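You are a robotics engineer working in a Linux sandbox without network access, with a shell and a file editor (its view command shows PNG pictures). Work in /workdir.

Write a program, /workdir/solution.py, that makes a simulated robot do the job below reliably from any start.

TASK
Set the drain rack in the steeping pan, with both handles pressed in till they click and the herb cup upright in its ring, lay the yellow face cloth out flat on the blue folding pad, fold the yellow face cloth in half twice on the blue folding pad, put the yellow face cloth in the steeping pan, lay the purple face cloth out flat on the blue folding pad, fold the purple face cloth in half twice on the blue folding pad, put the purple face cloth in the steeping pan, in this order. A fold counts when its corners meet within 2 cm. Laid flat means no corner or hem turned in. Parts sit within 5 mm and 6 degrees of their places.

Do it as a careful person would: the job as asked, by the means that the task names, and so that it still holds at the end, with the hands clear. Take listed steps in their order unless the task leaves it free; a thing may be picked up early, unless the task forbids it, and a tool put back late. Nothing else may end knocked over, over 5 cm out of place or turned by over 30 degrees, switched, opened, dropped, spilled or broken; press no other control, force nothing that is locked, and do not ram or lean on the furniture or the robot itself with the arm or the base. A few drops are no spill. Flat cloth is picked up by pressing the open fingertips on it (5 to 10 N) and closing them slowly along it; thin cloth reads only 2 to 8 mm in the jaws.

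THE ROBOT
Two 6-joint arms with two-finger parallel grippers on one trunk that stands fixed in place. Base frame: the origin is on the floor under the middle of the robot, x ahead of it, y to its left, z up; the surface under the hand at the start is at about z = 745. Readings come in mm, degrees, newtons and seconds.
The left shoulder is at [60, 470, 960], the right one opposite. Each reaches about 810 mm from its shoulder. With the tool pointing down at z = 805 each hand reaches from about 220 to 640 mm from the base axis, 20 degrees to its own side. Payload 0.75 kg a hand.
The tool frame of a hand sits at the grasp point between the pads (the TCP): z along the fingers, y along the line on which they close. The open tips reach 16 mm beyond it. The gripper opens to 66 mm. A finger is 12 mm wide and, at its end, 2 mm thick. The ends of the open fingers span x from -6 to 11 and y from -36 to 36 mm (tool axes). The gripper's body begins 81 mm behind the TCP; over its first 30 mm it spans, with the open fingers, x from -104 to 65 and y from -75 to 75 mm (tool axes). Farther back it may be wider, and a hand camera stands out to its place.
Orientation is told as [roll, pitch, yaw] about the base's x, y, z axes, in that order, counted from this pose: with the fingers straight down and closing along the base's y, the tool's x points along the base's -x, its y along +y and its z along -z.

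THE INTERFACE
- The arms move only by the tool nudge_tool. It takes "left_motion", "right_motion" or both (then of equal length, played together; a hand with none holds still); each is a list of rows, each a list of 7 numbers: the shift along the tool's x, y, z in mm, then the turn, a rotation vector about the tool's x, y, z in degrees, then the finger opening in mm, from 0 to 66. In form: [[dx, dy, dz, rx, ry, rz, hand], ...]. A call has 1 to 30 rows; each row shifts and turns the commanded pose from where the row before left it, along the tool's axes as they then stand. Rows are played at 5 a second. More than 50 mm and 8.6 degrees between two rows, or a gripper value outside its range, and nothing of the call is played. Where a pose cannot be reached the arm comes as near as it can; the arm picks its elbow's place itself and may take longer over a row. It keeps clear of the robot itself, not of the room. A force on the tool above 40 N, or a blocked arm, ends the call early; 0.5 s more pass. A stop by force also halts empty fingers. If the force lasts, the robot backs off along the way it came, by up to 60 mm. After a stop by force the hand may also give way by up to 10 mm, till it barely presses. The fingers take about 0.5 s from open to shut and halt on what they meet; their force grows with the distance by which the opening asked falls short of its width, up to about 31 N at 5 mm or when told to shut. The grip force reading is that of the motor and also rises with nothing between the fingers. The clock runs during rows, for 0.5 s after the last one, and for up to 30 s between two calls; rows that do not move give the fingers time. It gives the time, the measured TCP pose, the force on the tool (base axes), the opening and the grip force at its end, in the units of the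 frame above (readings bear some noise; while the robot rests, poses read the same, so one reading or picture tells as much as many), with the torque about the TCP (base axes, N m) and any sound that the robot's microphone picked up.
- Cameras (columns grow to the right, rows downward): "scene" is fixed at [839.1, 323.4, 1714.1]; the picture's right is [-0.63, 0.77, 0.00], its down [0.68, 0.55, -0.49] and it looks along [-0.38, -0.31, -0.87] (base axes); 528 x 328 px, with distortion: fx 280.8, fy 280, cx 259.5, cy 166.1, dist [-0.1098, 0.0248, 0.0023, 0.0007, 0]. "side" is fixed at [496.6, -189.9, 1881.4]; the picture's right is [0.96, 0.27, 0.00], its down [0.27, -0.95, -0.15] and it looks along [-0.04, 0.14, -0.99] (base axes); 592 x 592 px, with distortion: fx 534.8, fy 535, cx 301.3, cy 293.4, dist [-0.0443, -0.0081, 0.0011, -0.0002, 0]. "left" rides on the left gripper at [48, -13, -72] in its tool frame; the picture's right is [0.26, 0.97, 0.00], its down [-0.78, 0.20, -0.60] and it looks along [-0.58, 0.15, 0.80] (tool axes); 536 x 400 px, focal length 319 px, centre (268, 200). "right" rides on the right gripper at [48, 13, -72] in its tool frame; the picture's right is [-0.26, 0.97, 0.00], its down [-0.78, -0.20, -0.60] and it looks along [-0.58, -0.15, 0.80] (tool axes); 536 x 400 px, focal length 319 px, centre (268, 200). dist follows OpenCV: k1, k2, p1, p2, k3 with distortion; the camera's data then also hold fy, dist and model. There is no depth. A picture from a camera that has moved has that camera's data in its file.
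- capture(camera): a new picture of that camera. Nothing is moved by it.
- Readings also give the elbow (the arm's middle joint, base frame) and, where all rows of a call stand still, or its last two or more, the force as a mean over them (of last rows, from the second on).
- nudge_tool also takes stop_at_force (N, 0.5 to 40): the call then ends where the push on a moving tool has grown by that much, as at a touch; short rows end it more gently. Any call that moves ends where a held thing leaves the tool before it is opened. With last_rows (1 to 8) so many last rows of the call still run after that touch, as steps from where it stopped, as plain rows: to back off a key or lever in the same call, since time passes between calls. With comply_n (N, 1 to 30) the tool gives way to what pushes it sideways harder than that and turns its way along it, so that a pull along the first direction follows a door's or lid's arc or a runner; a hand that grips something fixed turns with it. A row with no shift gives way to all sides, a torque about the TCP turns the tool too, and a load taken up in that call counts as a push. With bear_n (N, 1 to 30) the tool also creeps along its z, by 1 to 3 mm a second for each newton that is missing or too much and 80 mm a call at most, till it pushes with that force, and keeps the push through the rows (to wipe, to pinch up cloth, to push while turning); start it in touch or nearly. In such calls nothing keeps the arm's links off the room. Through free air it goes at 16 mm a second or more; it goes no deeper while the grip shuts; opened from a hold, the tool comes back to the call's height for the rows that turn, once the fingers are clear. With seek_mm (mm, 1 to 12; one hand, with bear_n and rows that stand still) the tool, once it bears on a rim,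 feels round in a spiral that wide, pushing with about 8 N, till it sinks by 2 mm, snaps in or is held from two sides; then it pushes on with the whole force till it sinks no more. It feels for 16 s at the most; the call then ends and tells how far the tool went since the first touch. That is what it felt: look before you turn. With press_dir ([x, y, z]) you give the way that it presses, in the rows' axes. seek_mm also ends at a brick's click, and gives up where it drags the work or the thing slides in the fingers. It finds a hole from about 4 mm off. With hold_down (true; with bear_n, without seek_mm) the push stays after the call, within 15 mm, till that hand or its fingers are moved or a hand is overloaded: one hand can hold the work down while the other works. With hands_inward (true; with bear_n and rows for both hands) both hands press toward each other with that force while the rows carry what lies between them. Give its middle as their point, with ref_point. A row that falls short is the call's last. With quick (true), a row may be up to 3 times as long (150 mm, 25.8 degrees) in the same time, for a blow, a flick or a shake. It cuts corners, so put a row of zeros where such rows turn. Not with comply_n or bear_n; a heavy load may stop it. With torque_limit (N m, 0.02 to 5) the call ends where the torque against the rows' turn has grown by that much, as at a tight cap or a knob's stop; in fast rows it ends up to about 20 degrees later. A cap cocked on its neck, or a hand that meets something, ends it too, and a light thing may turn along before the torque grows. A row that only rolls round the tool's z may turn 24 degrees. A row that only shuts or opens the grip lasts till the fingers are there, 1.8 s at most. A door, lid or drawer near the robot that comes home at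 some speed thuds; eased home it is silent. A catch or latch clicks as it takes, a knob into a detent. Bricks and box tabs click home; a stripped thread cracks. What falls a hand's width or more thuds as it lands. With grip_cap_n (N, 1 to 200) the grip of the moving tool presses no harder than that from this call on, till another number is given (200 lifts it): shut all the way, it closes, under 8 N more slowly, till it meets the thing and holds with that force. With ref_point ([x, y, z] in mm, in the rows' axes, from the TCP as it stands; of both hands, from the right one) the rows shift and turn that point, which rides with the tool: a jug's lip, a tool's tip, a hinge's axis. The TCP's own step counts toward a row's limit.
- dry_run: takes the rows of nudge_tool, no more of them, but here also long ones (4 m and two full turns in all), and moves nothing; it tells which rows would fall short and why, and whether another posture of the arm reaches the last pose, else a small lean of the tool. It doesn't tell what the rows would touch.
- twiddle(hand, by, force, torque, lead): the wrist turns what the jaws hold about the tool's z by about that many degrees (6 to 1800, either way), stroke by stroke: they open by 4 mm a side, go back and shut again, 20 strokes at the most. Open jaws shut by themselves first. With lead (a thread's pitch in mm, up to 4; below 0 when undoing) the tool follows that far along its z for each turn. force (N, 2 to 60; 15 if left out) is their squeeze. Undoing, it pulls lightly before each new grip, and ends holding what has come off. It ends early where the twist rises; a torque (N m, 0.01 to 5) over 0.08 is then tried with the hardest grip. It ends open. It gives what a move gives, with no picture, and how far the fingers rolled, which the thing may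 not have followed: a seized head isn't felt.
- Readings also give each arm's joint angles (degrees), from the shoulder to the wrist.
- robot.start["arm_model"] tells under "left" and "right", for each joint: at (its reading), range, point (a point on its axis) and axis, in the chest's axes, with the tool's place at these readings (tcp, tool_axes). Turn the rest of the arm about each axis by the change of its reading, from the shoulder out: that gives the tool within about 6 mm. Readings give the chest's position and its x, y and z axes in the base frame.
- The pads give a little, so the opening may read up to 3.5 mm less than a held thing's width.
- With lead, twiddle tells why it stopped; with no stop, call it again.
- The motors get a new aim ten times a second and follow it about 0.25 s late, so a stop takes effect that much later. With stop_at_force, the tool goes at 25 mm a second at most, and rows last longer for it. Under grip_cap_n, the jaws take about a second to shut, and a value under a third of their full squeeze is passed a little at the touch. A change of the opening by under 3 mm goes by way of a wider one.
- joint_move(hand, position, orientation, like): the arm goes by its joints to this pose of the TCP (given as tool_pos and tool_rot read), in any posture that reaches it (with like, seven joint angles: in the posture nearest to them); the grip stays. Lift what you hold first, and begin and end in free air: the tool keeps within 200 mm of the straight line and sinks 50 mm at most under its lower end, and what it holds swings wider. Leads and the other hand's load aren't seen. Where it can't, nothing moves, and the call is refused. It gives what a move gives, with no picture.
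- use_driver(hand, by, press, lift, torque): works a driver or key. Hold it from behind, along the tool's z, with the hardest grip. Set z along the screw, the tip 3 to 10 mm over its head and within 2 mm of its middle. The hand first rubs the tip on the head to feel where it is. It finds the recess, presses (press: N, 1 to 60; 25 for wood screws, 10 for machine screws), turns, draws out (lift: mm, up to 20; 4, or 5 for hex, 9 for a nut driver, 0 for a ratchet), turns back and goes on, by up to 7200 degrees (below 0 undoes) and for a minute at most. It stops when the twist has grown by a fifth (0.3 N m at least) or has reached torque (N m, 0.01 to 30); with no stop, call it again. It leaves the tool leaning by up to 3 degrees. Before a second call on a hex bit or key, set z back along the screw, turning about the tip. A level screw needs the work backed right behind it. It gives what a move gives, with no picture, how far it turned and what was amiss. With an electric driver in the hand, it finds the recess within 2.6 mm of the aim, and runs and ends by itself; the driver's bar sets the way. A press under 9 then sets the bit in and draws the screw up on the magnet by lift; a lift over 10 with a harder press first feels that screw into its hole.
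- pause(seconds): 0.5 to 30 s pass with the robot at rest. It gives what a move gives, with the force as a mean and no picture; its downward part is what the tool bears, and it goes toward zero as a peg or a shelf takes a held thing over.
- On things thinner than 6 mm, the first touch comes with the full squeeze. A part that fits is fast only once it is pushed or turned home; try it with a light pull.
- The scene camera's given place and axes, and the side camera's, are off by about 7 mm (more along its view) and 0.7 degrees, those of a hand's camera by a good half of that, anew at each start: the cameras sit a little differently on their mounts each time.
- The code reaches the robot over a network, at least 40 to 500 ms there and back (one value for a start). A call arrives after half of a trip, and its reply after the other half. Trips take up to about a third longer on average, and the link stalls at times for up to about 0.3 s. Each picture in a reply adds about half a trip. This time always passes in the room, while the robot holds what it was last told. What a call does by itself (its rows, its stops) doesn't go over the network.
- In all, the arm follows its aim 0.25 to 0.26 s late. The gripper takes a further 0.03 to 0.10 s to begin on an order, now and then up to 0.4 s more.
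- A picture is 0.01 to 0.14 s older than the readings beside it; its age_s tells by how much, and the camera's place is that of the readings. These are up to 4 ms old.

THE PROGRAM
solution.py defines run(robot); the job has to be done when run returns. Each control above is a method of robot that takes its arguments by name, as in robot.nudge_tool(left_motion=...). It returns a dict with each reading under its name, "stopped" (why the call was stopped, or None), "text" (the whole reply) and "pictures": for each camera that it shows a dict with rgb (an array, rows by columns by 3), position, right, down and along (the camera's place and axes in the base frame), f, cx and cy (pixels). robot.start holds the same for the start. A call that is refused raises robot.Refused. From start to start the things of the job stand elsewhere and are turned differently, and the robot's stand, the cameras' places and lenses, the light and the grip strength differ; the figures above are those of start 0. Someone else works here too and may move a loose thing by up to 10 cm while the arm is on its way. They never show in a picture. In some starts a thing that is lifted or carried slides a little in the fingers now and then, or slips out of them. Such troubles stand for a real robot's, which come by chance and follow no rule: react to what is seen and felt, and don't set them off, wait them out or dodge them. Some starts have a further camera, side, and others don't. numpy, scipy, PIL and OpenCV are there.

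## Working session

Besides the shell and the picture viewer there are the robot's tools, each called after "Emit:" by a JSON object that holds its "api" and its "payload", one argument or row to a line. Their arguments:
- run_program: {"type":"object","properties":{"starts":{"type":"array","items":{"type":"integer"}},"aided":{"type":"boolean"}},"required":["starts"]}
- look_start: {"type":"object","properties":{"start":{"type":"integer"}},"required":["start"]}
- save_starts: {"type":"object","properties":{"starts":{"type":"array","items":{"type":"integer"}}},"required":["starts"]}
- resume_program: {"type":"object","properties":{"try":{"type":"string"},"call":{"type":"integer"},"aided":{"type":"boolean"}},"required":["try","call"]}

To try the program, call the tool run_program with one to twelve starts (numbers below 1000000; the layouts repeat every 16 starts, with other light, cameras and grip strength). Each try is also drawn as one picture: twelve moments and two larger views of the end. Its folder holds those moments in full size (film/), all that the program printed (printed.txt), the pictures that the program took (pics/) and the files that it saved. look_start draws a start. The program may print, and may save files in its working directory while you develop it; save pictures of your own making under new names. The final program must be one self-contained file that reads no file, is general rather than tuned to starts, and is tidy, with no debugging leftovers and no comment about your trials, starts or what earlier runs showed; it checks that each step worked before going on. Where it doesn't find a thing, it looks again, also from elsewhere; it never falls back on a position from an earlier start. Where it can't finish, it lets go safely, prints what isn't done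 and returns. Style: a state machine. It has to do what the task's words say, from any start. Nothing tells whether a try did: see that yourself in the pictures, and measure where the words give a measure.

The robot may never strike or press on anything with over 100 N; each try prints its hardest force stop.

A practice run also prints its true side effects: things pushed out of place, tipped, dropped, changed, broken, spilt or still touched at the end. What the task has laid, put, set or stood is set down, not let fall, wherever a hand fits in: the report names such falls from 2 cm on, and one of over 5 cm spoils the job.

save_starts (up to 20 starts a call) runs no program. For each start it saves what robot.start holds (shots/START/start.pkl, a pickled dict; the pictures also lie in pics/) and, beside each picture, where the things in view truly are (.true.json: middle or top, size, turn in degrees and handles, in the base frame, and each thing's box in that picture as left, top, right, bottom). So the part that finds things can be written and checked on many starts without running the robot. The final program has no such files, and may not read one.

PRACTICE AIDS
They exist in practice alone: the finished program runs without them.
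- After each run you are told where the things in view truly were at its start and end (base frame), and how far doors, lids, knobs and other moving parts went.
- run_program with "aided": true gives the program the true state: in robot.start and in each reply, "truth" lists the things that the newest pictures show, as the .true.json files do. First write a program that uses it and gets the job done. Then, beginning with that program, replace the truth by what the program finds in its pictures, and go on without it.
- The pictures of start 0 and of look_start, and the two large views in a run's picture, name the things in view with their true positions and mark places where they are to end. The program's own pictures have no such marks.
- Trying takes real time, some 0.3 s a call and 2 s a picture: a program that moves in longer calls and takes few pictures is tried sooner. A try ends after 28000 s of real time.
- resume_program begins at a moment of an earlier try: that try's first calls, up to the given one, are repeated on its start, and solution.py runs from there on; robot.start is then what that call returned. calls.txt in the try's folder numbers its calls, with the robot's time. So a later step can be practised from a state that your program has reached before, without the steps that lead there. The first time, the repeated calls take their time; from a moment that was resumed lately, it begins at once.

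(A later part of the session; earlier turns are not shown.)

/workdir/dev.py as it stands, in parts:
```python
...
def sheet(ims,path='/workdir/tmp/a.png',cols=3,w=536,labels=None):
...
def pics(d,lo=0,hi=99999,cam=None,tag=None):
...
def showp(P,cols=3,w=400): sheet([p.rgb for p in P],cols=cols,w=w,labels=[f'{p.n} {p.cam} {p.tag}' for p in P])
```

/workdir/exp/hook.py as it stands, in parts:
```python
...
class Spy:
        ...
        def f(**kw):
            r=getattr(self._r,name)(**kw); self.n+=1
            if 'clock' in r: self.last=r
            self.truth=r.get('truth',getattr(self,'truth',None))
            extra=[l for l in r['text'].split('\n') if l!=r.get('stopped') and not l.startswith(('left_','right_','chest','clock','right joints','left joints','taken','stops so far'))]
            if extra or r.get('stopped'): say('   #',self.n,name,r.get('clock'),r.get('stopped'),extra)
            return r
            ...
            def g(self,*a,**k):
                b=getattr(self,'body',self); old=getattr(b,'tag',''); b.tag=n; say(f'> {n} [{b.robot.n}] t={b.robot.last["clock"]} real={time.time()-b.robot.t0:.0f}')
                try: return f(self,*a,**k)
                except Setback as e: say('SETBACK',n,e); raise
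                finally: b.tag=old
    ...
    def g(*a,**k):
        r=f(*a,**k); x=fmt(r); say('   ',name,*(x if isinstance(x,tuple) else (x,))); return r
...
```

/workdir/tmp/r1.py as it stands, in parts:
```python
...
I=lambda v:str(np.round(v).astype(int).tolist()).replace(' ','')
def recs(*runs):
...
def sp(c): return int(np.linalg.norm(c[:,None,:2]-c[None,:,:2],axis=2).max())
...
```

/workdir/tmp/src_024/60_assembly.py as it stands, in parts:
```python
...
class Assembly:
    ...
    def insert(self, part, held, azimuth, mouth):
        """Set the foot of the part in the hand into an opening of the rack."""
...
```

```bash
cd /workdir; cat > tmp/r2.py <<'E'
import sys,numpy as np
sys.path.insert(0,'/workdir/tmp')
from r1 import recs,sp,I
for D in recs(*sys.argv[1:]):
    if D.get('fold2') is None or 'off' not in D: continue
    v=D['v']; f,g,m=D['fold1'],D['fold2'],D.get('mid')
    P,E=D['fold_twice_Pl'],D['fold_twice_El']; tip=E['tips']+D['off']
    s=f"{D['start']}{D['colour'][0]} r{v['f2_roll']} h{v['f2_high']} s{v['f2_share']} u{v['f2_rise']} j{P['jaw']:.1f}/{E['jaw']:.1f} t{E['tilt']}"
    s+=f" f1 {I((f[1]-f[0])[:2])}{I((f[2]-f[3])[:2])}"
    s+=f" |rel Tf: Bf{I((g[0]-g[1])[:2])} Tm{I((g[2]-g[1])[:2])} Bm{I((g[3]-g[1])[:2])} sp{sp(g)} m{D['gap2']:.0f}"
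    if m is not None: s+=f" Tfmv{I((g[1]-m[1])[:2])}"
    s+=f" land{g[3,1]-tip[1]:+.0f}"
    print(s)
E
./py tmp/r2.py 025
```

```text
60y r26 h32 s0.3 u60 j3.9/3.8 t22 f1 [36,-17][6,-9] |rel Tf: Bf[-37,18] Tm[-5,9] Bm[-7,21] sp41 m19 Tfmv[1,-1] land-18
60y r38 h32 s0.45 u45 j3.7/3.7 t22 f1 [16,-9][-7,-12] |rel Tf: Bf[-15,3] Tm[-3,9] Bm[4,19] sp24 m24 Tfmv[-1,0] land-16
60p r26 h26 s0.45 u45 j3.7/3.7 t22 f1 [16,-10][14,-4] |rel Tf: Bf[-16,10] Tm[-4,20] Bm[-13,35] sp37 m28 Tfmv[2,-6] land-5
62y r38 h32 s0.45 u45 j3.7/3.5 t21 f1 [-6,-2][-15,-10] |rel Tf: Bf[6,1] Tm[1,15] Bm[15,23] sp27 m28 Tfmv[-2,-1] land-11
62y r32 h32 s0.45 u45 j5.3/3.6 t22 f1 [2,1][0,-5] |rel Tf: Bf[-3,-3] Tm[4,-3] Bm[2,14] sp17 m18 Tfmv[0,0] land-14
62p r26 h26 s0.3 u45 j1.6/1.7 t21 f1 [23,-14][21,-14] |rel Tf: Bf[-23,19] Tm[13,137] Bm[-22,36] sp137 m38 Tfmv[1,-4] land+0
62p r32 h32 s0.3 u45 j1.4/1.0 t22 f1 [24,-9][19,-6] |rel Tf: Bf[-24,13] Tm[-2,132] Bm[-31,33] sp132 m43 Tfmv[1,-2] land+0
63y r38 h32 s0.3 u60 j3.9/4.0 t22 f1 [19,-10][16,-13] |rel Tf: Bf[-16,7] Tm[-3,18] Bm[-14,26] sp29 m28 Tfmv[-1,-3] land-9
63y r32 h26 s0.3 u45 j3.7/3.5 t22 f1 [18,-11][14,-14] |rel Tf: Bf[-19,15] Tm[-6,31] Bm[-17,42] sp45 m31 Tfmv[5,-15] land-7
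63p r32 h26 s0.3 u60 j3.9/3.8 t22 f1 [31,-5][22,-3] |rel Tf: Bf[-27,0] Tm[3,3] Bm[-22,21] sp30 m29 Tfmv[0,-1] land-17
63p r32 h26 s0.3 u45 j3.9/3.6 t22 f1 [19,-10][13,-14] |rel Tf: Bf[-16,6] Tm[-6,19] Bm[-15,27] sp30 m37 Tfmv[0,-4] land-8
64y r32 h26 s0.3 u45 j3.5/3.6 t21 f1 [18,-12][-1,-17] |rel Tf: Bf[-31,34] Tm[-16,58] Bm[-16,56] sp60 m26 Tfmv[13,-34] land-12
66y r38 h32 s0.3 u60 j3.4/2.3 t22 f1 [19,-16][20,-14] |rel Tf: Bf[-18,13] Tm[10,94] Bm[-18,39] sp94 m48 Tfmv[0,0] land+8
66y r26 h32 s0.3 u60 j4.1/4.1 t22 f1 [17,-8][8,-14] |rel Tf: Bf[-17,5] Tm[4,0] Bm[-3,10] sp21 m20 Tfmv[0,0] land-28
66p r32 h26 s0.3 u60 j3.6/3.6 t22 f1 [17,-11][7,-15] |rel Tf: Bf[-16,11] Tm[-7,7] Bm[-14,17] sp22 m26 Tfmv[2,-9] land-17
66p r26 h32 s0.3 u60 j1.9/1.7 t21 f1 [13,-18][17,-16] |rel Tf: Bf[-11,19] Tm[18,104] Bm[-16,44] sp105 m48 Tfmv[0,-2] land+8
66p r32 h32 s0.45 u60 j3.5/2.9 t22 f1 [15,-11][-10,-14] |rel Tf: Bf[-16,7] Tm[-2,5] Bm[8,17] sp26 m22 Tfmv[-1,2] land-13
67y r26 h26 s0.45 u60 j4.0/4.0 t22 f1 [-5,-2][3,-4] |rel Tf: Bf[4,1] Tm[8,13] Bm[7,29] sp29 m20 Tfmv[0,-3] land-12
67y r26 h26 s0.3 u45 j4.9/4.9 t21 f1 [17,-10][14,-13] |rel Tf: Bf[-15,11] Tm[7,27] Bm[-7,43] sp43 m36 Tfmv[1,-7] land+1
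67y r32 h32 s0.3 u60 j3.4/3.2 t21 f1 [15,-1][13,-6] |rel Tf: Bf[-16,-2] Tm[-3,14] Bm[-14,31] sp34 minf Tfmv[1,0] land-6
67y r26 h32 s0.3 u60 j4.5/4.4 t22 f1 [10,-3][21,-10] |rel Tf: Bf[-11,-2] Tm[5,10] Bm[-16,28] sp32 m34 Tfmv[0,-2] land-1
67p r38 h26 s0.3 u60 j4.1/3.6 t22 f1 [20,-2][14,-2] |rel Tf: Bf[-19,1] Tm[-5,8] Bm[-15,24] sp28 minf Tfmv[1,-2] land-4
69y r32 h32 s0.45 u45 j3.9/3.3 t21 f1 [14,-12][15,-13] |rel Tf: Bf[-13,4] Tm[8,19] Bm[-9,28] sp29 m30 Tfmv[-1,-2] land-7
69y r32 h32 s0.3 u60 j3.4/1.6 t22 f1 [25,-12][19,-17] |rel Tf: Bf[-20,7] Tm[4,94] Bm[-19,94] sp95 minf Tfmv[-1,-1] land+58
69y r38 h26 s0.45 u45 j3.5/3.2 t22 f1 [20,-10][2,-15] |rel Tf: Bf[-31,28] Tm[-1,44] Bm[-6,49] sp49 m28 Tfmv[10,-21] land-7
69p r32 h26 s0.45 u45 j3.9/3.4 t21 f1 [14,-3][8,-4] |rel Tf: Bf[-11,1] Tm[10,10] Bm[3,25] sp27 m22 Tfmv[-1,-3] land-10
69p r32 h32 s0.3 u60 j3.3/3.1 t22 f1 [22,-9][33,-1] |rel Tf: Bf[-12,-4] Tm[-7,-1] Bm[-37,25] sp44 m50 Tfmv[-1,-2] land-0
70y r38 h26 s0.3 u45 j3.9/3.7 t22 f1 [9,-7][15,-3] |rel Tf: Bf[-8,3] Tm[5,7] Bm[-7,28] sp28 m23 Tfmv[-1,-2] land-12
70y r26 h32 s0.3 u45 j3.6/3.3 t22 f1 [16,-13][19,-17] |rel Tf: Bf[-14,2] Tm[5,1] Bm[-17,15] sp26 m26 Tfmv[0,0] land-9
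70p r32 h32 s0.3 u45 j5.2/5.8 t21 f1 [13,1][23,-4] |rel Tf: Bf[-13,3] Tm[-2,20] Bm[-19,42] sp46 m36 Tfmv[0,-5] land+6
71y r32 h32 s0.45 u45 j3.8/4.0 t22 f1 [16,-6][8,-8] |rel Tf: Bf[-14,0] Tm[-2,9] Bm[-9,23] sp24 m25 Tfmv[0,1] land-9
71y r32 h26 s0.3 u60 j3.9/3.4 t21 f1 [24,-5][14,-11] |rel Tf: Bf[-25,6] Tm[3,18] Bm[-17,35] sp38 m38 Tfmv[3,-6] land-3
71p r32 h32 s0.45 u45 j3.8/3.8 t21 f1 [22,-13][16,-11] |rel Tf: Bf[-18,4] Tm[7,5] Bm[-9,18] sp25 m25 Tfmv[-1,0] land-19
71p r26 h32 s0.45 u45 j4.1/3.6 t22 f1 [26,-13][4,-16] |rel Tf: Bf[-26,7] Tm[6,1] Bm[12,10] sp38 m22 Tfmv[-1,0] land-23
```

```bash
cd /workdir; cat > tmp/r3.py <<'E'
import sys,numpy as np
sys.path.insert(0,'/workdir/tmp')
from r1 import recs,sp,I
for D in recs(*sys.argv[1:]):
    if D.get('stowed') is None or 'off' not in D: continue
    v=D['v']; g,p,h,e=D['fold2'],D['stow_pinched'],D['stow_held'],D['stowed']
    P,E=D['stow_Pr'],D['stow_Er']
    rel=lambda c:''.join(I((c[k]-c[1])[:2]) for k in (0,2,3))
    s=f"{D['start']}{D['colour'][0]} sh{v['st_share']} r{v['st_roll']} m{v['st_carry']},{v['st_lay']} j{P['jaw']:.1f}/{E['jaw']:.1f}"
    s+=f" {rel(g)} sp{sp(g)} -> held sp{sp(h)} -> {rel(e)} sp{sp(e)} z{I(e[:,2])} Tf-shelf{I((e[1]-D['shelf'])[:2]) if 'shelf' in D else ''}"
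    o0,o1=D.get('other0'),D.get('other1')
    if D['colour']=='purple' and np.ndim(o0)==2 and np.ndim(o1)==2: s+=f" y{sp(o0)}->{sp(o1)}"
    print(s)
E
./py tmp/r3.py 025
```

```text
60y sh0.4 r27 m-20,24 j8.2/8.0 [-37,18][-5,9][-7,21] sp41 -> held sp38 -> [-43,16][-2,23][-8,40] sp45 z[766,766,774,786] Tf-shelf[-39,-100]
60y sh0.25 r27 m5,5 j8.1/8.1 [-15,3][-3,9][4,19] sp24 -> held sp33 -> [-11,8][-1,3][-3,20] sp20 z[762,768,774,786] Tf-shelf[-61,-43]
60p sh0.4 r21 m-20,5 j8.6/8.9 [-16,10][-4,20][-13,35] sp37 -> held sp36 -> [-21,11][-3,14][-14,29] sp32 z[761,761,778,788] Tf-shelf[-66,-63] y20->21
62y sh0.25 r21 m-20,5 j8.8/8.1 [6,1][1,15][15,23] sp27 -> held sp25 -> [1,-11][1,15][21,11] sp29 z[764,775,774,783] Tf-shelf[-80,-42]
62y sh0.4 r21 m24,24 j11.5/11.4 [-3,-3][4,-3][2,14] sp17 -> held sp24 -> [3,-16][5,-6][1,9] sp25 z[761,767,775,779] Tf-shelf[-66,-66]
62p sh0.25 r21 m24,24 j4.9/4.7 [-23,19][13,137][-22,36] sp137 -> held sp87 -> [-43,20][-2,98][-26,25] sp98 z[785,780,794,789] Tf-shelf[-43,-79] y25->18
63y sh0.4 r21 m24,24 j8.3/8.2 [-16,7][-3,18][-14,26] sp29 -> held sp52 -> [20,1][-4,12][-21,26] sp48 z[762,761,766,761] Tf-shelf[-53,-58]
63y sh0.25 r21 m-20,24 j8.2/8.3 [-19,15][-6,31][-17,42] sp45 -> held sp20 -> [-38,1][-28,44][-42,42] sp59 z[762,789,778,776] Tf-shelf[-28,-100]
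63p sh0.25 r27 m5,5 j8.3/8.3 [-27,0][3,3][-22,21] sp30 -> held sp29 -> [-18,-4][0,3][-21,16] sp26 z[782,806,817,799] Tf-shelf[-57,-28] y59->60
64y sh0.25 r27 m-20,24 j3.9/3.7 [-31,34][-16,58][-16,56] sp60 -> held sp268 -> [74,166][-82,186][-59,286] sp292 z[788,761,750,753] Tf-shelf[-53,-67]
66y sh0.25 r21 m-20,24 j8.1/8.0 [-17,5][4,0][-3,10] sp21 -> held sp21 -> [-14,10][12,5][1,18] sp26 z[761,763,773,783] Tf-shelf[-69,-81]
66p sh0.4 r27 m24,24 j7.4/7.4 [-16,11][-7,7][-14,17] sp22 -> held sp41 -> [-13,8][-20,18][-29,34] sp44 z[787,796,796,792] Tf-shelf[-45,-73] y26->26
66p sh0.25 r27 m-20,5 j10.3/9.4 [-16,7][-2,5][8,17] sp26 -> held sp30 -> [-1,-14][13,13][10,36] sp51 z[782,791,822,828] Tf-shelf[-57,-75] y29->29
67y sh0.25 r27 m-20,5 j8.1/7.9 [4,1][8,13][7,29] sp29 -> held sp27 -> [11,-18][13,4][9,22] sp40 z[765,777,790,800] Tf-shelf[-79,-66]
67y sh0.25 r21 m-20,24 j8.5/8.1 [-15,11][7,27][-7,43] sp43 -> held sp219 -> [-23,-7][9,37][-47,233] sp241 z[762,769,779,762] Tf-shelf[-65,-86]
67y sh0.4 r21 m24,24 j10.3/9.9 [-11,-2][5,10][-16,28] sp32 -> held sp46 -> [-2,6][-2,22][-25,39] sp46 z[761,767,774,780] Tf-shelf[-59,-77]
69y sh0.4 r27 m5,5 j9.8/9.2 [-13,4][8,19][-9,28] sp29 -> held sp34 -> [-15,9][0,30][-16,37] sp40 z[763,766,775,780] Tf-shelf[-59,-83]
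69y sh0.4 r27 m24,24 j3.7/3.7 [-31,28][-1,44][-6,49] sp49 -> held sp238 -> [41,170][-30,248][-35,235] sp249 z[768,761,769,768] Tf-shelf[-46,-80]
69p sh0.4 r27 m-20,24 j8.8/8.6 [-11,1][10,10][3,25] sp27 -> held sp31 -> [-16,8][23,13][14,30] sp39 z[762,767,776,781] Tf-shelf[-88,-72] y249->247
70y sh0.4 r27 m-20,5 j14.4/7.3 [-8,3][5,7][-7,28] sp28 -> held sp21 -> [6,9][-2,-5][-12,16] sp23 z[763,770,782,762] Tf-shelf[-56,-28]
70y sh0.4 r21 m24,24 j13.7/11.7 [-14,2][5,1][-17,15] sp26 -> held sp22 -> [-15,4][2,7][-19,22] sp29 z[765,767,773,768] Tf-shelf[-59,-70]
70p sh0.25 r27 m24,24 j9.0/7.8 [-13,3][-2,20][-19,42] sp46 -> held sp138 -> [-1,-1][-8,26][-76,134] sp154 z[774,795,800,761] Tf-shelf[-54,-75] y29->28
71y sh0.4 r27 m24,24 j9.0/8.9 [-14,0][-2,9][-9,23] sp24 -> held sp23 -> [-12,6][-3,14][-11,27] sp29 z[767,770,782,776] Tf-shelf[-59,-64]
71y sh0.4 r21 m-20,24 j10.9/9.9 [-25,6][3,18][-17,35] sp38 -> held sp38 -> [-22,-6][8,19][-13,32] sp39 z[766,772,796,786] Tf-shelf[-61,-70]
71p sh0.25 r27 m24,24 j14.9/14.9 [-18,4][7,5][-9,18] sp25 -> held sp19 -> [-14,7][6,6][-12,19] sp22 z[787,791,803,794] Tf-shelf[-47,-63] y39->39
71p sh0.25 r21 m-20,24 j8.5/8.6 [-26,7][6,1][12,10] sp38 -> held sp24 -> [-31,7][17,18][20,22] sp53 z[766,775,789,799] Tf-shelf[-45,-95] y40->43
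```

```bash
cd /workdir; cat src/70_cloth_vision.py src/72_weave.py src/35_colour.py; for s in 60 61 62 63 64 65 66 67 68 69 70 71; do echo $s $(stat -c %y runs/025_start$s/P/$(ls runs/025_start$s/P | head -1) | cut -c12-19) $(stat -c %y runs/025_start$s/dev.log| cut -c12-19); done
```

```text
# ---------------------------------------------------------------- seeing a cloth

TOP_VIEW = Chart(vec(530, 0), vec(340, 720), 2.0)
CLOTH_Z = PAD_Z + 2
SIDE = 277.0


def robot_mask(picture):
    """The pixels that the robot's arms and fingers may cover."""
    mask = np.zeros(picture.rgb.shape[:2], np.uint8) if picture.tool is None else finger_mask(picture).astype(np.uint8)
    for *centre, radius in picture.balls:
        ray = centre - picture.pose.p
        if ray @ picture.pose.R[:, 2] > radius:
            across = Rotation.align_vectors([unit(ray)], [UP])[0].apply(circle(np.zeros(3), radius, 12))
            cv2.fillConvexPoly(mask, np.clip(picture.project(centre + across), -3000, 3000).astype(np.int32), 1)
    return mask > 0


def colour_field(picture, colour):
    """Above zero where a pixel has the colour, and NaN where the robot hides what is there."""
    field = likeness(cv2.GaussianBlur(picture.rgb, (0, 0), 0.7), colour)
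    return np.where(robot_mask(picture) & (field < 0.3), np.nan, field)


def enclosed(points):
    return cv2.contourArea(np.array(points)[:, :2].astype(np.float32))


class Corner:
    """A bend of an outline: where its edges meet, which way it points, and how like a cloth's own corner it is."""

    def __init__(self, rim, index):
        arms = [rim[(index + way * np.arange(3, 21)) % len(rim)] for way in (1, -1)]
        middles = [arm.mean(0) for arm in arms]
        ways = [unit(arm[-7:].mean(0) - arm[:7].mean(0)) for arm in arms]
        meeting = middles[0] + ways[0] * np.linalg.lstsq(np.transpose(ways), middles[1] - middles[0], rcond=1e-3)[0][0]
        bow = max(np.abs(np.cross(arm - middle, way)).max() for arm, middle, way in zip(arms, middles, ways))
        self.index = index
        self.angle = abs(angle_about(UP, *ways))
        self.outward = -unit(ways[0] + ways[1])
        self.bluntness = np.linalg.norm(rim - meeting, axis=1).min()
        self.point = meeting if self.bluntness < 6 else rim[index]
        self.neatness = math.exp(-((self.angle - 90) / 22) ** 2 - (self.bluntness / 10) ** 2 - (bow / 5) ** 2)


class Patch:
    """The part of the worktop that has a colour in all pictures that show it."""

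    def __init__(self, pictures, colour, z=CLOTH_Z):
        points = TOP_VIEW.points(z)
        field = np.fmin.reduce([sample(colour_field(picture, colour), picture.project(points)) for picture in pictures])
        mask = opened(np.nan_to_num(field, nan=-1) > 0, 1)
        mask = ndimage.binary_fill_holes(largest(cv2.morphologyEx(mask.astype(np.uint8), cv2.MORPH_CLOSE, disc(2))))
        self.cells = points[mask]
        self.area = len(self.cells) * TOP_VIEW.step ** 2
        self.unseen = points[mask & ndimage.binary_dilation(np.isnan(field) & ~mask, iterations=2)]
        self.inside = TOP_VIEW.step * (ndimage.distance_transform_edt(mask) - ndimage.distance_transform_edt(~mask))
        self.found = self.area > 2500
        if self.found:
            self.middle = self.cells.mean(0)
            self.rim = self.trace(mask, z)
            self.corners = [Corner(self.rim, index) for index in self.bends()]

    @staticmethod
    def trace(mask, z):
        """The outline, anticlockwise and in steps of 2 mm."""
        cells = max(cv2.findContours(mask.astype(np.uint8), cv2.RETR_EXTERNAL, cv2.CHAIN_APPROX_NONE)[0], key=len)[::-1, 0]
        xy = ndimage.gaussian_filter1d(TOP_VIEW.place(cells), 1, axis=0, mode="wrap")
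        run = np.cumsum(np.linalg.norm(xy - np.roll(xy, 1, 0), axis=1))
        steps = np.arange(0, run[-1], 2.0)
        return np.column_stack([*(np.interp(steps, run, part, period=run[-1]) for part in xy.T), np.full(len(steps), z)])

    def bends(self):
        ahead, back = (np.roll(self.rim, shift, 0) - self.rim for shift in (-13, 13))
        angles = np.degrees(np.arctan2(np.cross(ahead, back)[:, 2], (ahead * back).sum(1))) % 360
        return np.flatnonzero((angles == ndimage.minimum_filter1d(angles, 27, mode="wrap")) & (angles < 150))

    def depth(self, points):
        """How far points lie inside the outline."""
        return np.nan_to_num(sample(self.inside, TOP_VIEW.cell(points)), nan=-99)

    def stray(self, a, b):
        """How far the outline strays from the straight line between two corners, by the way round that strays less."""
        away = np.abs(np.cross(np.roll(self.rim, -a.index, 0) - a.point, unit(b.point - a.point))[:, 2])
        return min(part.max() for part in np.split(away, [(b.index - a.index) % len(away)]))

    def quad(self):
        """The four corners that span the most of it, anticlockwise from the near right one; None if it has fewer."""
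        four = max(itertools.combinations(self.corners, 4), key=lambda four: enclosed([c.point for c in four]), default=None)
        if four is None:
            return None
        first = int(np.argmin([corner.point[0] + corner.point[1] for corner in four]))
        return four[first:] + four[:first]

    def lies_flat(self):
        """True if the outline is a whole square with four sharp corners."""
        quad = self.quad()
        if quad is None or min(corner.neatness for corner in quad) < 0.3:
            return False
        points = np.array([corner.point for corner in quad])
        sides = np.linalg.norm(points - np.roll(points, 1, 0), axis=1)
        return sides.min() > max(0.915 * sides.max(), 0.92 * SIDE) and self.area > 0.955 * SIDE ** 2


def hanging_length(picture, colour, top):
    """How far a cloth hangs down from the point where it is held."""
    rows, columns = np.nonzero(opened(np.nan_to_num(colour_field(picture, colour), nan=-1) > 0.2, 2))
    if len(rows) < 50:
        return 0.0
    rays = picture.rays(np.column_stack([columns, rows]))
    points = picture.pose.p + rays * ((rays[:, :2] @ (top - picture.pose.p)[:2]) / (rays[:, :2] ** 2).sum(1))[:, None]
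    near = np.linalg.norm((points - top)[:, :2], axis=1) < 130
    return float(top[2] - points[near, 2].min(initial=top[2]))


def find_pad(pictures):
    """The pose of the blue pad, or None unless its outline shows whole."""
    patch = Patch(pictures, "blue", PAD_Z)
    if patch.area < 30000:
        return None
    centre, size, angle = cv2.minAreaRect(patch.rim[:, :2].astype(np.float32))
    if np.abs(vec(*size) - PAD_HALF.sum()).max() > 25:
        return None
    return Pose(vec(*centre, PAD_Z), turn(UP * wrap(angle, 90)))


# ---------------------------------------------------------------- finding a corner again by the cloth's pattern

SWATCH, SEARCH = 30, 40


def pattern(picture, cloth, middle, axes, half):
    """The cloth's mottle on a level grid of millimetres; zero where the picture shows something else."""
    steps = np.arange(-half, half + 1.0)
    pixels = picture.project(middle + np.dstack(np.meshgrid(steps, steps)) @ axes)
    shown = cv2.erode((sample(cloth, pixels) > 0.3).astype(np.uint8), disc(4)).astype(np.float32)
    bright = np.log(np.nan_to_num(sample(picture.rgb, pixels)).sum(-1) + 8).astype(np.float32)
    fine, coarse = (cv2.GaussianBlur(bright * shown, (0, 0), blur) / (cv2.GaussianBlur(shown, (0, 0), blur) + 1e-4)
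                    for blur in (1.0, 4.0))
    mottle = (fine - coarse) * shown
    return np.tanh(mottle / (3 * np.abs(mottle).sum() / (shown.sum() + 1) + 1e-4)).astype(np.float32)


class Swatch:
    """The pattern beside one corner of a flat cloth. It shows on both faces; axes run along the corner's two hems."""

    INSET = vec(SWATCH + 4, SWATCH + 4)

    def __init__(self, pictures, colour, corner, axes):
        self.colour, middle = colour, corner + self.INSET @ axes
        self.patterns = [pattern(picture, colour_field(picture, colour), middle, axes, SWATCH + 10)[10:-10, 10:-10]
                         for picture in pictures]

    def find(self, pictures, guess, axes):
        """Where the corner lies now, near a guess and at its height; None if the pattern does not show there."""
        matches, middle = [], guess + self.INSET @ axes
        for picture in pictures:
            cloth = colour_field(picture, self.colour)
            for angle in range(-12, 13, 3):
                turned = axes @ turn(UP * angle).T
                around = pattern(picture, cloth, middle, turned, SWATCH + SEARCH)
                for known in self.patterns:
                    _, score, _, at = cv2.minMaxLoc(cv2.matchTemplate(around, known, cv2.TM_CCORR_NORMED))
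                    matches.append((score, middle + (vec(*at) - SEARCH - self.INSET) @ turned))
        self.score, corner = max(matches, key=lambda match: match[0])
        return corner if self.score > 0.31 else None


# ---------------------------------------------------------------- colours and top views

TABLE_Z, PAD_Z = 745.0, 749.0
PAD_HALF = vec(185.0, 190.0)


def tints(rgb):
    """Red over green and blue over green as logarithms, and the brightness."""
    rgb = np.asarray(rgb, np.float32) + 3
    return np.log(rgb[..., 0] / rgb[..., 1]), np.log(rgb[..., 2] / rgb[..., 1]), rgb.max(-1) - 3


def likeness(rgb, colour):
    """How surely each pixel has the colour: above zero for yes."""
    red, blue, bright = tints(rgb)
    if colour == "yellow":
        margin = np.minimum((-blue - 0.98) / 0.5, (red + 0.08) / 0.2)
    elif colour == "purple":
        margin = np.minimum((blue - 0.25) / 0.25, (red - 0.12) / 0.25)
    elif colour == "blue":
        margin = np.minimum((blue - red - 0.12) / 0.25, np.minimum(-red - 0.1, blue + 0.12) / 0.12)
    else:
        margin = np.minimum((-red - 0.14) / 0.2, (-blue - 0.4) / 0.2)
    return np.clip(np.minimum(margin, (bright - 14) / 10), -1, 1)


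class Chart:
    """A grid of level cells over a part of the table; rows go with y and columns with x."""

    def __init__(self, centre, half, step):
        self.step = step
        self.origin = np.asarray(centre[:2], float) - half
        size = (2 * np.ones(2) * half / step).astype(int) + 1
        self.xy = self.origin + step * np.dstack(np.meshgrid(np.arange(size[0]), np.arange(size[1])))

    def points(self, z):
        return np.dstack([self.xy, np.full(self.xy.shape[:2], z)])

    def view(self, picture, z):
        return sample(picture.rgb, picture.project(self.points(z)))

    def cell(self, points):
        return (np.asarray(points)[..., :2] - self.origin) / self.step

    def place(self, cells):
        return self.origin + self.step * np.asarray(cells, float)


WORKTOP = Chart(vec(545, 0), vec(325, 700), 4.0)


def largest(mask):
    count, labels, stats, _ = cv2.connectedComponentsWithStats(mask.astype(np.uint8))
    return labels == 1 + np.argmax(stats[1:, 4]) if count > 1 else np.zeros(mask.shape, bool)


def disc(radius):
    return cv2.getStructuringElement(cv2.MORPH_ELLIPSE, (2 * int(radius) + 1,) * 2)


def opened(mask, radius):
    return cv2.morphologyEx(mask.astype(np.uint8), cv2.MORPH_OPEN, disc(radius)) > 0


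def rough_pad(picture):
    """The middle of the blue patch on the worktop, or None."""
    blue = opened(likeness(np.nan_to_num(WORKTOP.view(picture, PAD_Z)), "blue") > 0.2, 2)
    blue &= WORKTOP.xy[..., 0] > 265
    patch = largest(cv2.dilate(blue.astype(np.uint8), disc(12))) & blue
    if patch.sum() * WORKTOP.step ** 2 < 15000:
        return None
    xy = WORKTOP.xy[patch]
    return np.append(np.percentile(xy, [1, 99], axis=0).mean(0), PAD_Z)
60 19:59:34 20:44:26
61 19:59:45 20:52:27
62 20:00:26 20:47:30
63 19:59:45 20:49:11
64 19:59:46 20:58:11
65 20:00:34 20:55:29
66 20:00:33 20:57:49
67 20:00:42 20:47:46
68 19:59:46 20:54:40
69 20:00:30 20:51:49
70 19:59:44 20:44:12
71 20:00:34 20:54:01
```

```bash
cd /workdir; cat dv.py; cat > tmp/r4.py <<'E'
import sys,numpy as np
sys.path.insert(0,'/workdir/tmp')
from r1 import recs,sp,I
rows=[]
for D in recs(*sys.argv[1:]):
    if D.get('fold1') is None or 'off' not in D: continue
    v=D['v']; o,p,h,f=D['open'],D['fold_once_pinched'],D['fold_once_held'],D['fold1']
    for k,(side,b,t) in enumerate((('r',0,1),('l',3,2))):
        P,E=D['fold_once_P'+side],D['fold_once_E'+side]; tip=E['tips']+D['off']; sh=P['shut']+D['off']
        rows.append((f[t,0]-tip[0],f"{D['start']}{D['colour'][0]}{side} h{v['f1_high']} sk{P['skew']:<2} j{P['jaw']:.1f} depth{o[t,0]-sh[0]:.0f} pin{I(p[t]-sh-(0,0,22))} held{I(h[t]-tip)} land{f[t,0]-tip[0]:+.0f} z{f[t,2]-749:.0f} sl{f[b,0]-o[b,0]:+.0f}"))
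rows.sort()
for r in rows[:22]+rows[22::5]: print(r[1])
E
./py tmp/r4.py 025
```

```text
from dev import *
for f in sorted(glob.glob('/workdir/src/[2-9]*.py')): exec(open(f).read())
60pl h16 sk10 j2.8 depth16 pin[-5,10,-20] held[2,9,0] land-54 z7 sl+14
69yr h19 sk40 j3.0 depth11 pin[-13,-7,-22] held[3,-7,0] land-46 z10 sl+0
62yr h19 sk40 j2.4 depth9 pin[-12,-12,-22] held[2,-9,2] land-41 z13 sl-4
64yr h16 sk35 j3.0 depth12 pin[-11,-8,-23] held[5,-9,2] land-40 z11 sl-1
62yl h19 sk30 j3.5 depth18 pin[-6,6,-18] held[3,7,-3] land-39 z16 sl+4
67yr h22 sk10 j2.7 depth16 pin[-2,-13,8] held[-2,-7,16] land-36 z14 sl-1
66pl h19 sk20 j4.1 depth14 pin[-3,9,-15] held[3,8,0] land-33 z20 sl+8
64yl h16 sk30 j2.2 depth9 pin[-6,6,-9] held[0,1,8] land-31 z9 sl+2
64yl h19 sk40 j2.1 depth6 pin[-3,8,-4] held[1,4,6] land-30 z11 sl+1
60yl h22 sk0  j3.4 depth11 pin[3,14,1] held[-2,13,7] land-30 z21 sl+13
68yl h22 sk5  j2.7 depth16 pin[-1,11,-20] held[5,14,-3] land-30 z19 sl+12
67yl h22 sk35 j2.3 depth7 pin[-5,8,-9] held[1,5,3] land-27 z16 sl+0
62yr h19 sk40 j2.0 depth5 pin[-8,-7,-9] held[0,1,10] land-26 z9 sl-1
62yl h19 sk30 j2.6 depth5 pin[-6,12,-2] held[-1,7,13] land-25 z13 sl+1
66yl h22 sk0  j4.0 depth13 pin[2,16,5] held[-2,14,9] land-25 z15 sl+3
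69yl h19 sk40 j3.2 depth6 pin[-9,10,-16] held[2,10,1] land-24 z20 sl+3
69pl h16 sk35 j2.6 depth8 pin[-11,6,-15] held[0,4,4] land-24 z15 sl-28
71pr h16 sk40 j3.0 depth9 pin[-7,-5,-14] held[1,-3,5] land-23 z13 sl-19
60yl h16 sk0  j4.0 depth17 pin[-2,19,-9] held[-1,17,3] land-23 z23 sl+3
71yl h22 sk30 j1.7 depth10 pin[-4,7,-8] held[2,5,5] land-22 z11 sl+0
66pl h22 sk10 j2.2 depth9 pin[-8,8,-12] held[1,4,4] land-22 z16 sl+0
70yr h19 sk40 j1.7 depth1 pin[-9,-9,-12] held[0,-6,5] land-20 z14 sl-1
61yl h22 sk40 j3.0 depth-3 pin[-1,9,-1] held[4,7,6] land-19 z11 sl+18
60pl h22 sk0  j2.7 depth13 pin[-6,19,-10] held[-4,15,11] land-17 z17 sl+0
67yr h19 sk10 j2.4 depth5 pin[-4,-11,-4] held[-3,-4,16] land-16 z8 sl+3
67yl h19 sk35 j2.9 depth8 pin[-7,10,-13] held[0,7,3] land-14 z14 sl+1
71pl h16 sk15 j4.0 depth12 pin[-10,12,-21] held[3,12,-1] land-13 z23 sl+10
66pl h22 sk15 j2.1 depth12 pin[-3,10,-14] held[3,4,3] land-12 z12 sl+1
63pl h19 sk15 j2.0 depth8 pin[-8,13,-11] held[0,7,8] land-11 z14 sl-1
64yr h19 sk25 j2.6 depth17 pin[-1,-5,-11] held[3,-2,6] land-11 z20 sl-1
63pr h16 sk40 j2.4 depth11 pin[-6,-1,-12] held[3,-2,4] land-9 z13 sl+0
71yr h19 sk40 j3.0 depth11 pin[-4,-4,-11] held[2,-5,3] land-9 z11 sl+0
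64yl h22 sk40 j2.4 depth5 pin[-1,9,-6] held[3,7,5] land-8 z9 sl+0
61yr h22 sk0  j2.5 depth10 pin[2,-10,3] held[0,-5,13] land-6 z5 sl+6
62pr h22 sk40 j2.8 depth4 pin[-10,-12,-14] held[0,-10,5] land-4 z11 sl+1
68yl h16 sk5  j1.0 depth12 pin[-6,10,-19] held[3,10,-1] land+1 z18 sl-7
```

```bash
cd /workdir; ls -la --time-style=full-iso runs/025_start60 runs/025_start64 | cut -c30-120 | head -30; ./py - <<'E'
import sys,numpy as np
sys.path.insert(0,'/workdir/tmp')
from r1 import recs,sp,I
for D in recs('025'):
    if D.get('fold1') is None or 'off' not in D: continue
    v=D['v']; o,p,h,f=D['open'],D['fold_once_pinched'],D['fold_once_held'],D['fold1']
    L=[]
    for k,(side,b,t) in enumerate((('r',0,1),('l',3,2))):
        E=D['fold_once_E'+side]; tip=E['tips']+D['off']; L.append((f[t,0]-tip[0],tip[0]-o[b,0],E['err'],h[b,0]-o[b,0],f[b,0]-o[b,0],f[t,0]-f[b,0]))
    if min(l[0] for l in L)<-24: print(D['start'],D['colour'][0],D['fold_once_held_n'],'m',D['moves'],*[f"| land{l[0]:.0f} hand{l[1]:+.0f} err{I(l[2])} slH{l[3]:+.0f} sl{l[4]:+.0f} e{l[5]:+.0f}" for l in L])
E
```

```text
 4096 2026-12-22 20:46:11.557576289 +0000 .
 4096 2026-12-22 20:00:38.641445638 +0000 ..
 4096 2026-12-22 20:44:26.481571265 +0000 P
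13919 1970-01-01 00:00:00.000000000 +0000 calls.txt
25553 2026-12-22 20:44:26.744522377 +0000 dev.log
 4096 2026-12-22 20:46:11.489576285 +0000 film
70613 1970-01-01 00:00:00.000000000 +0000 film.png
20480 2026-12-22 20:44:26.465738071 +0000 pics
    0 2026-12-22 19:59:29.186324558 +0000 printed.txt
24334 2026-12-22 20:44:26.745571278 +0000 rec.pkl
09104 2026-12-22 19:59:28.533422205 +0000 solution.py



 4096 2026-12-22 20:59:27.443026930 +0000 .
 4096 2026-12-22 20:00:38.641445638 +0000 ..
 4096 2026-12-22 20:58:11.036544025 +0000 P
16297 1970-01-01 00:00:00.000000000 +0000 calls.txt
22493 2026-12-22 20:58:11.043379705 +0000 dev.log
 4096 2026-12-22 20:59:27.374420353 +0000 film
47107 1970-01-01 00:00:00.000000000 +0000 film.png
20480 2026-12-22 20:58:11.017789597 +0000 pics
    0 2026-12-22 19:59:40.145442842 +0000 printed.txt
15783 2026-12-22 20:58:11.043379705 +0000 rec.pkl
09104 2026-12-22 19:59:39.721145606 +0000 solution.py
60 y 370 m 4 | land-12 hand+29 err[0,0,-4] slH+1 sl+1 e+16 | land-30 hand+36 err[4,-1,4] slH+15 sl+13 e-7
60 p 630 m 5 | land-12 hand+27 err[-2,2,-3] slH-2 sl-4 e+19 | land-54 hand+29 err[0,-1,-1] slH+14 sl+14 e-39
62 y 243 m 6 | land-41 hand+31 err[1,2,-1] slH-2 sl-4 e-6 | land-39 hand+28 err[0,0,0] slH+4 sl+4 e-15
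62 y 391 m 6 | land-26 hand+27 err[-1,2,-2] slH-1 sl-1 e+2 | land-25 hand+26 err[-1,2,-1] slH+3 sl+1 e+0
64 y 251 m 8 | land-11 hand+28 err[0,1,1] slH+0 sl-1 e+18 | land-30 hand+30 err[1,-2,1] slH+1 sl+1 e-1
64 y 719 m 9 | land-40 hand+30 err[1,1,-3] slH+1 sl-1 e-9 | land-31 hand+34 err[0,-1,-1] slH+3 sl+2 e+1
66 y 389 m 4 | land-8 hand+28 err[0,0,-1] slH+3 sl+3 e+17 | land-25 hand+36 err[1,0,0] slH+3 sl+3 e+8
66 p 788 m 9 | land-9 hand+24 err[-2,2,-2] slH+0 sl+0 e+15 | land-33 hand+31 err[1,0,0] slH+8 sl+8 e-10
67 y 194 m 3 | land-36 hand+30 err[0,0,0] slH+3 sl-1 e-5 | land-27 hand+30 err[-1,0,-1] slH+0 sl+0 e+3
68 y 541 m 4 | land1 hand+31 err[2,-3,-3] slH-9 sl-9 e+41 | land-30 hand+44 err[2,0,0] slH+12 sl+12 e+2
69 y 402 m 3 | land-46 hand+27 err[-2,-3,-3] slH+0 sl+0 e-19 | land-8 hand+29 err[0,0,-1] slH+2 sl+2 e+19
69 y 512 m 7 | land-10 hand+29 err[0,1,-3] slH-1 sl-1 e+20 | land-24 hand+29 err[0,-1,-2] slH+3 sl+3 e+2
```

```bash
cd /workdir; cat tmp/v.py; cat dev.py | head -60; ./py - <<'E'
from dv import *
ims=[]
for s,n in ((62,243),(69,402),(64,719),(63,None)):
    P=[p for p in pics(f'025_start{s}',0,9999,None,'fold_once end')]
    if n: P=[p for p in P if abs(p.n-n)<3]
    ims+= [p.rgb for p in P[:2]]
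    print(s,[(p.n,p.e['cam']) for p in P[:2]])
sheet(ims,4,400)
E
```

```text
from dv import *
import sys
run,lo,hi=sys.argv[1],int(sys.argv[2]),int(sys.argv[3])
cam=sys.argv[4].split(',') if len(sys.argv)>4 and sys.argv[4]!='-' else None
P=pics(run,lo,hi,cam)
cols=int(sys.argv[5]) if len(sys.argv)>5 else 4
w=int(sys.argv[6]) if len(sys.argv)>6 else 380
showp(P[:24],cols,w); print(len(P))
import pickle,cv2,numpy as np,glob,json,sys
exec(open('/workdir/src/10_base.py').read())
def sheet(ims,path='/workdir/tmp/a.png',cols=3,w=536,labels=None):
    out=[]
    h=max(int(round(i.shape[0]*w/i.shape[1])) for i in ims)
    h=min(h,w)
    for k,im in enumerate(ims):
        if im.ndim==2: im=cv2.cvtColor(im.astype(np.uint8),cv2.COLOR_GRAY2RGB)
        s=min(w/im.shape[1],h/im.shape[0])
        im=cv2.resize(im,None,fx=s,fy=s,interpolation=cv2.INTER_AREA if s<1 else cv2.INTER_CUBIC)
        c=np.zeros((h,w,3),np.uint8); c[:min(h,im.shape[0]),:min(w,im.shape[1])]=im[:h,:w,::-1]
        cv2.putText(c,str(labels[k] if labels is not None else k),(4,16),0,0.5,(0,0,255),2 if w>400 else 1); out.append(c)
    while len(out)%cols: out.append(np.zeros_like(out[0]))
    cv2.imwrite(path,np.vstack([np.hstack(out[i:i+cols]) for i in range(0,len(out),cols)]))
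def load(p): return pickle.load(open(glob.glob(f'/workdir/runs/{p}/log.pkl')[-1],'rb'))
def tool(r,h): return Pose(r[h+'_tool_pos'],Rotation.from_euler('xyz',r[h+'_tool_rot'],degrees=True).as_matrix()@FINGERS_DOWN)
np.set_printoptions(precision=2,suppress=True,linewidth=180)
import os
def rundir(s,k=-1): return sorted(glob.glob(f'/workdir/runs/*_start{s}'))[k] if isinstance(s,int) else glob.glob(f'/workdir/runs/{s}')[-1]
def pics(d,lo=0,hi=99999,cam=None,tag=None):
    out=[]
    for f in sorted(glob.glob(rundir(d)+'/P/*.pkl')):
        n=int(f[-8:-4])
        if not lo<=n<=hi: continue
        e=pickle.load(open(f,'rb'))
        if cam and e['cam'] not in cam or tag and tag not in e['tag']: continue
        p=Picture.__new__(Picture); p.rgb=cv2.imdecode(e['rgb'],1); p.pose=Pose(e['p'],e['R']); p.K=e['K']; p.dist=e['dist']; p.n=n; p.e=e; p.cam=e['cam']; p.tag=e['tag']
        p.tool=None; p.balls=e.get('balls',np.zeros((0,4)))
        if p.cam in e['hands']: h=e['hands'][p.cam]; p.tool=Pose(h['p'],h['R']); p.opening=h['opening']
        out.append(p)
    return out
def showp(P,cols=3,w=400): sheet([p.rgb for p in P],cols=cols,w=w,labels=[f'{p.n} {p.cam} {p.tag}' for p in P])
62 [(242, 'left'), (243, 'right')]
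69 [(401, 'left'), (402, 'right')]
64 [(718, 'left'), (719, 'right')]
63 [(254, 'left'), (255, 'right')]Traceback (most recent call last):
  File "<stdin>", line 8, in <module>
  File "/workdir/dev.py", line 14, in sheet
    cv2.imwrite(path,np.vstack([np.hstack(out[i:i+cols]) for i in range(0,len(out),cols)]))
    ~~~~~~~~~~~^^^^^^^^^^^^^^^^^^^^^^^^^^^^^^^^^^^^^^^^^^^^^^^^^^^^^^^^^^^^^^^^^^^^^^^^^^^^
cv2.error: OpenCV(4.12.0) :-1: error: (-5:Bad argument) in function 'imwrite'
> Overload resolution failed:
>  - Expected 'filename' to be a str or path-like object
>  - Expected 'filename' to be a str or path-like object
```

```bash
cd /workdir; ./py - <<'E'
from dv import *
Q=[]
for s,n in ((62,243),(69,402),(64,719),(63,255)):
    Q+=[p for p in pics(f'025_start{s}',n-2,n+2,None,'fold_once end')][:2]
showp(Q,4,400)
E
```

```text
(no output)
```

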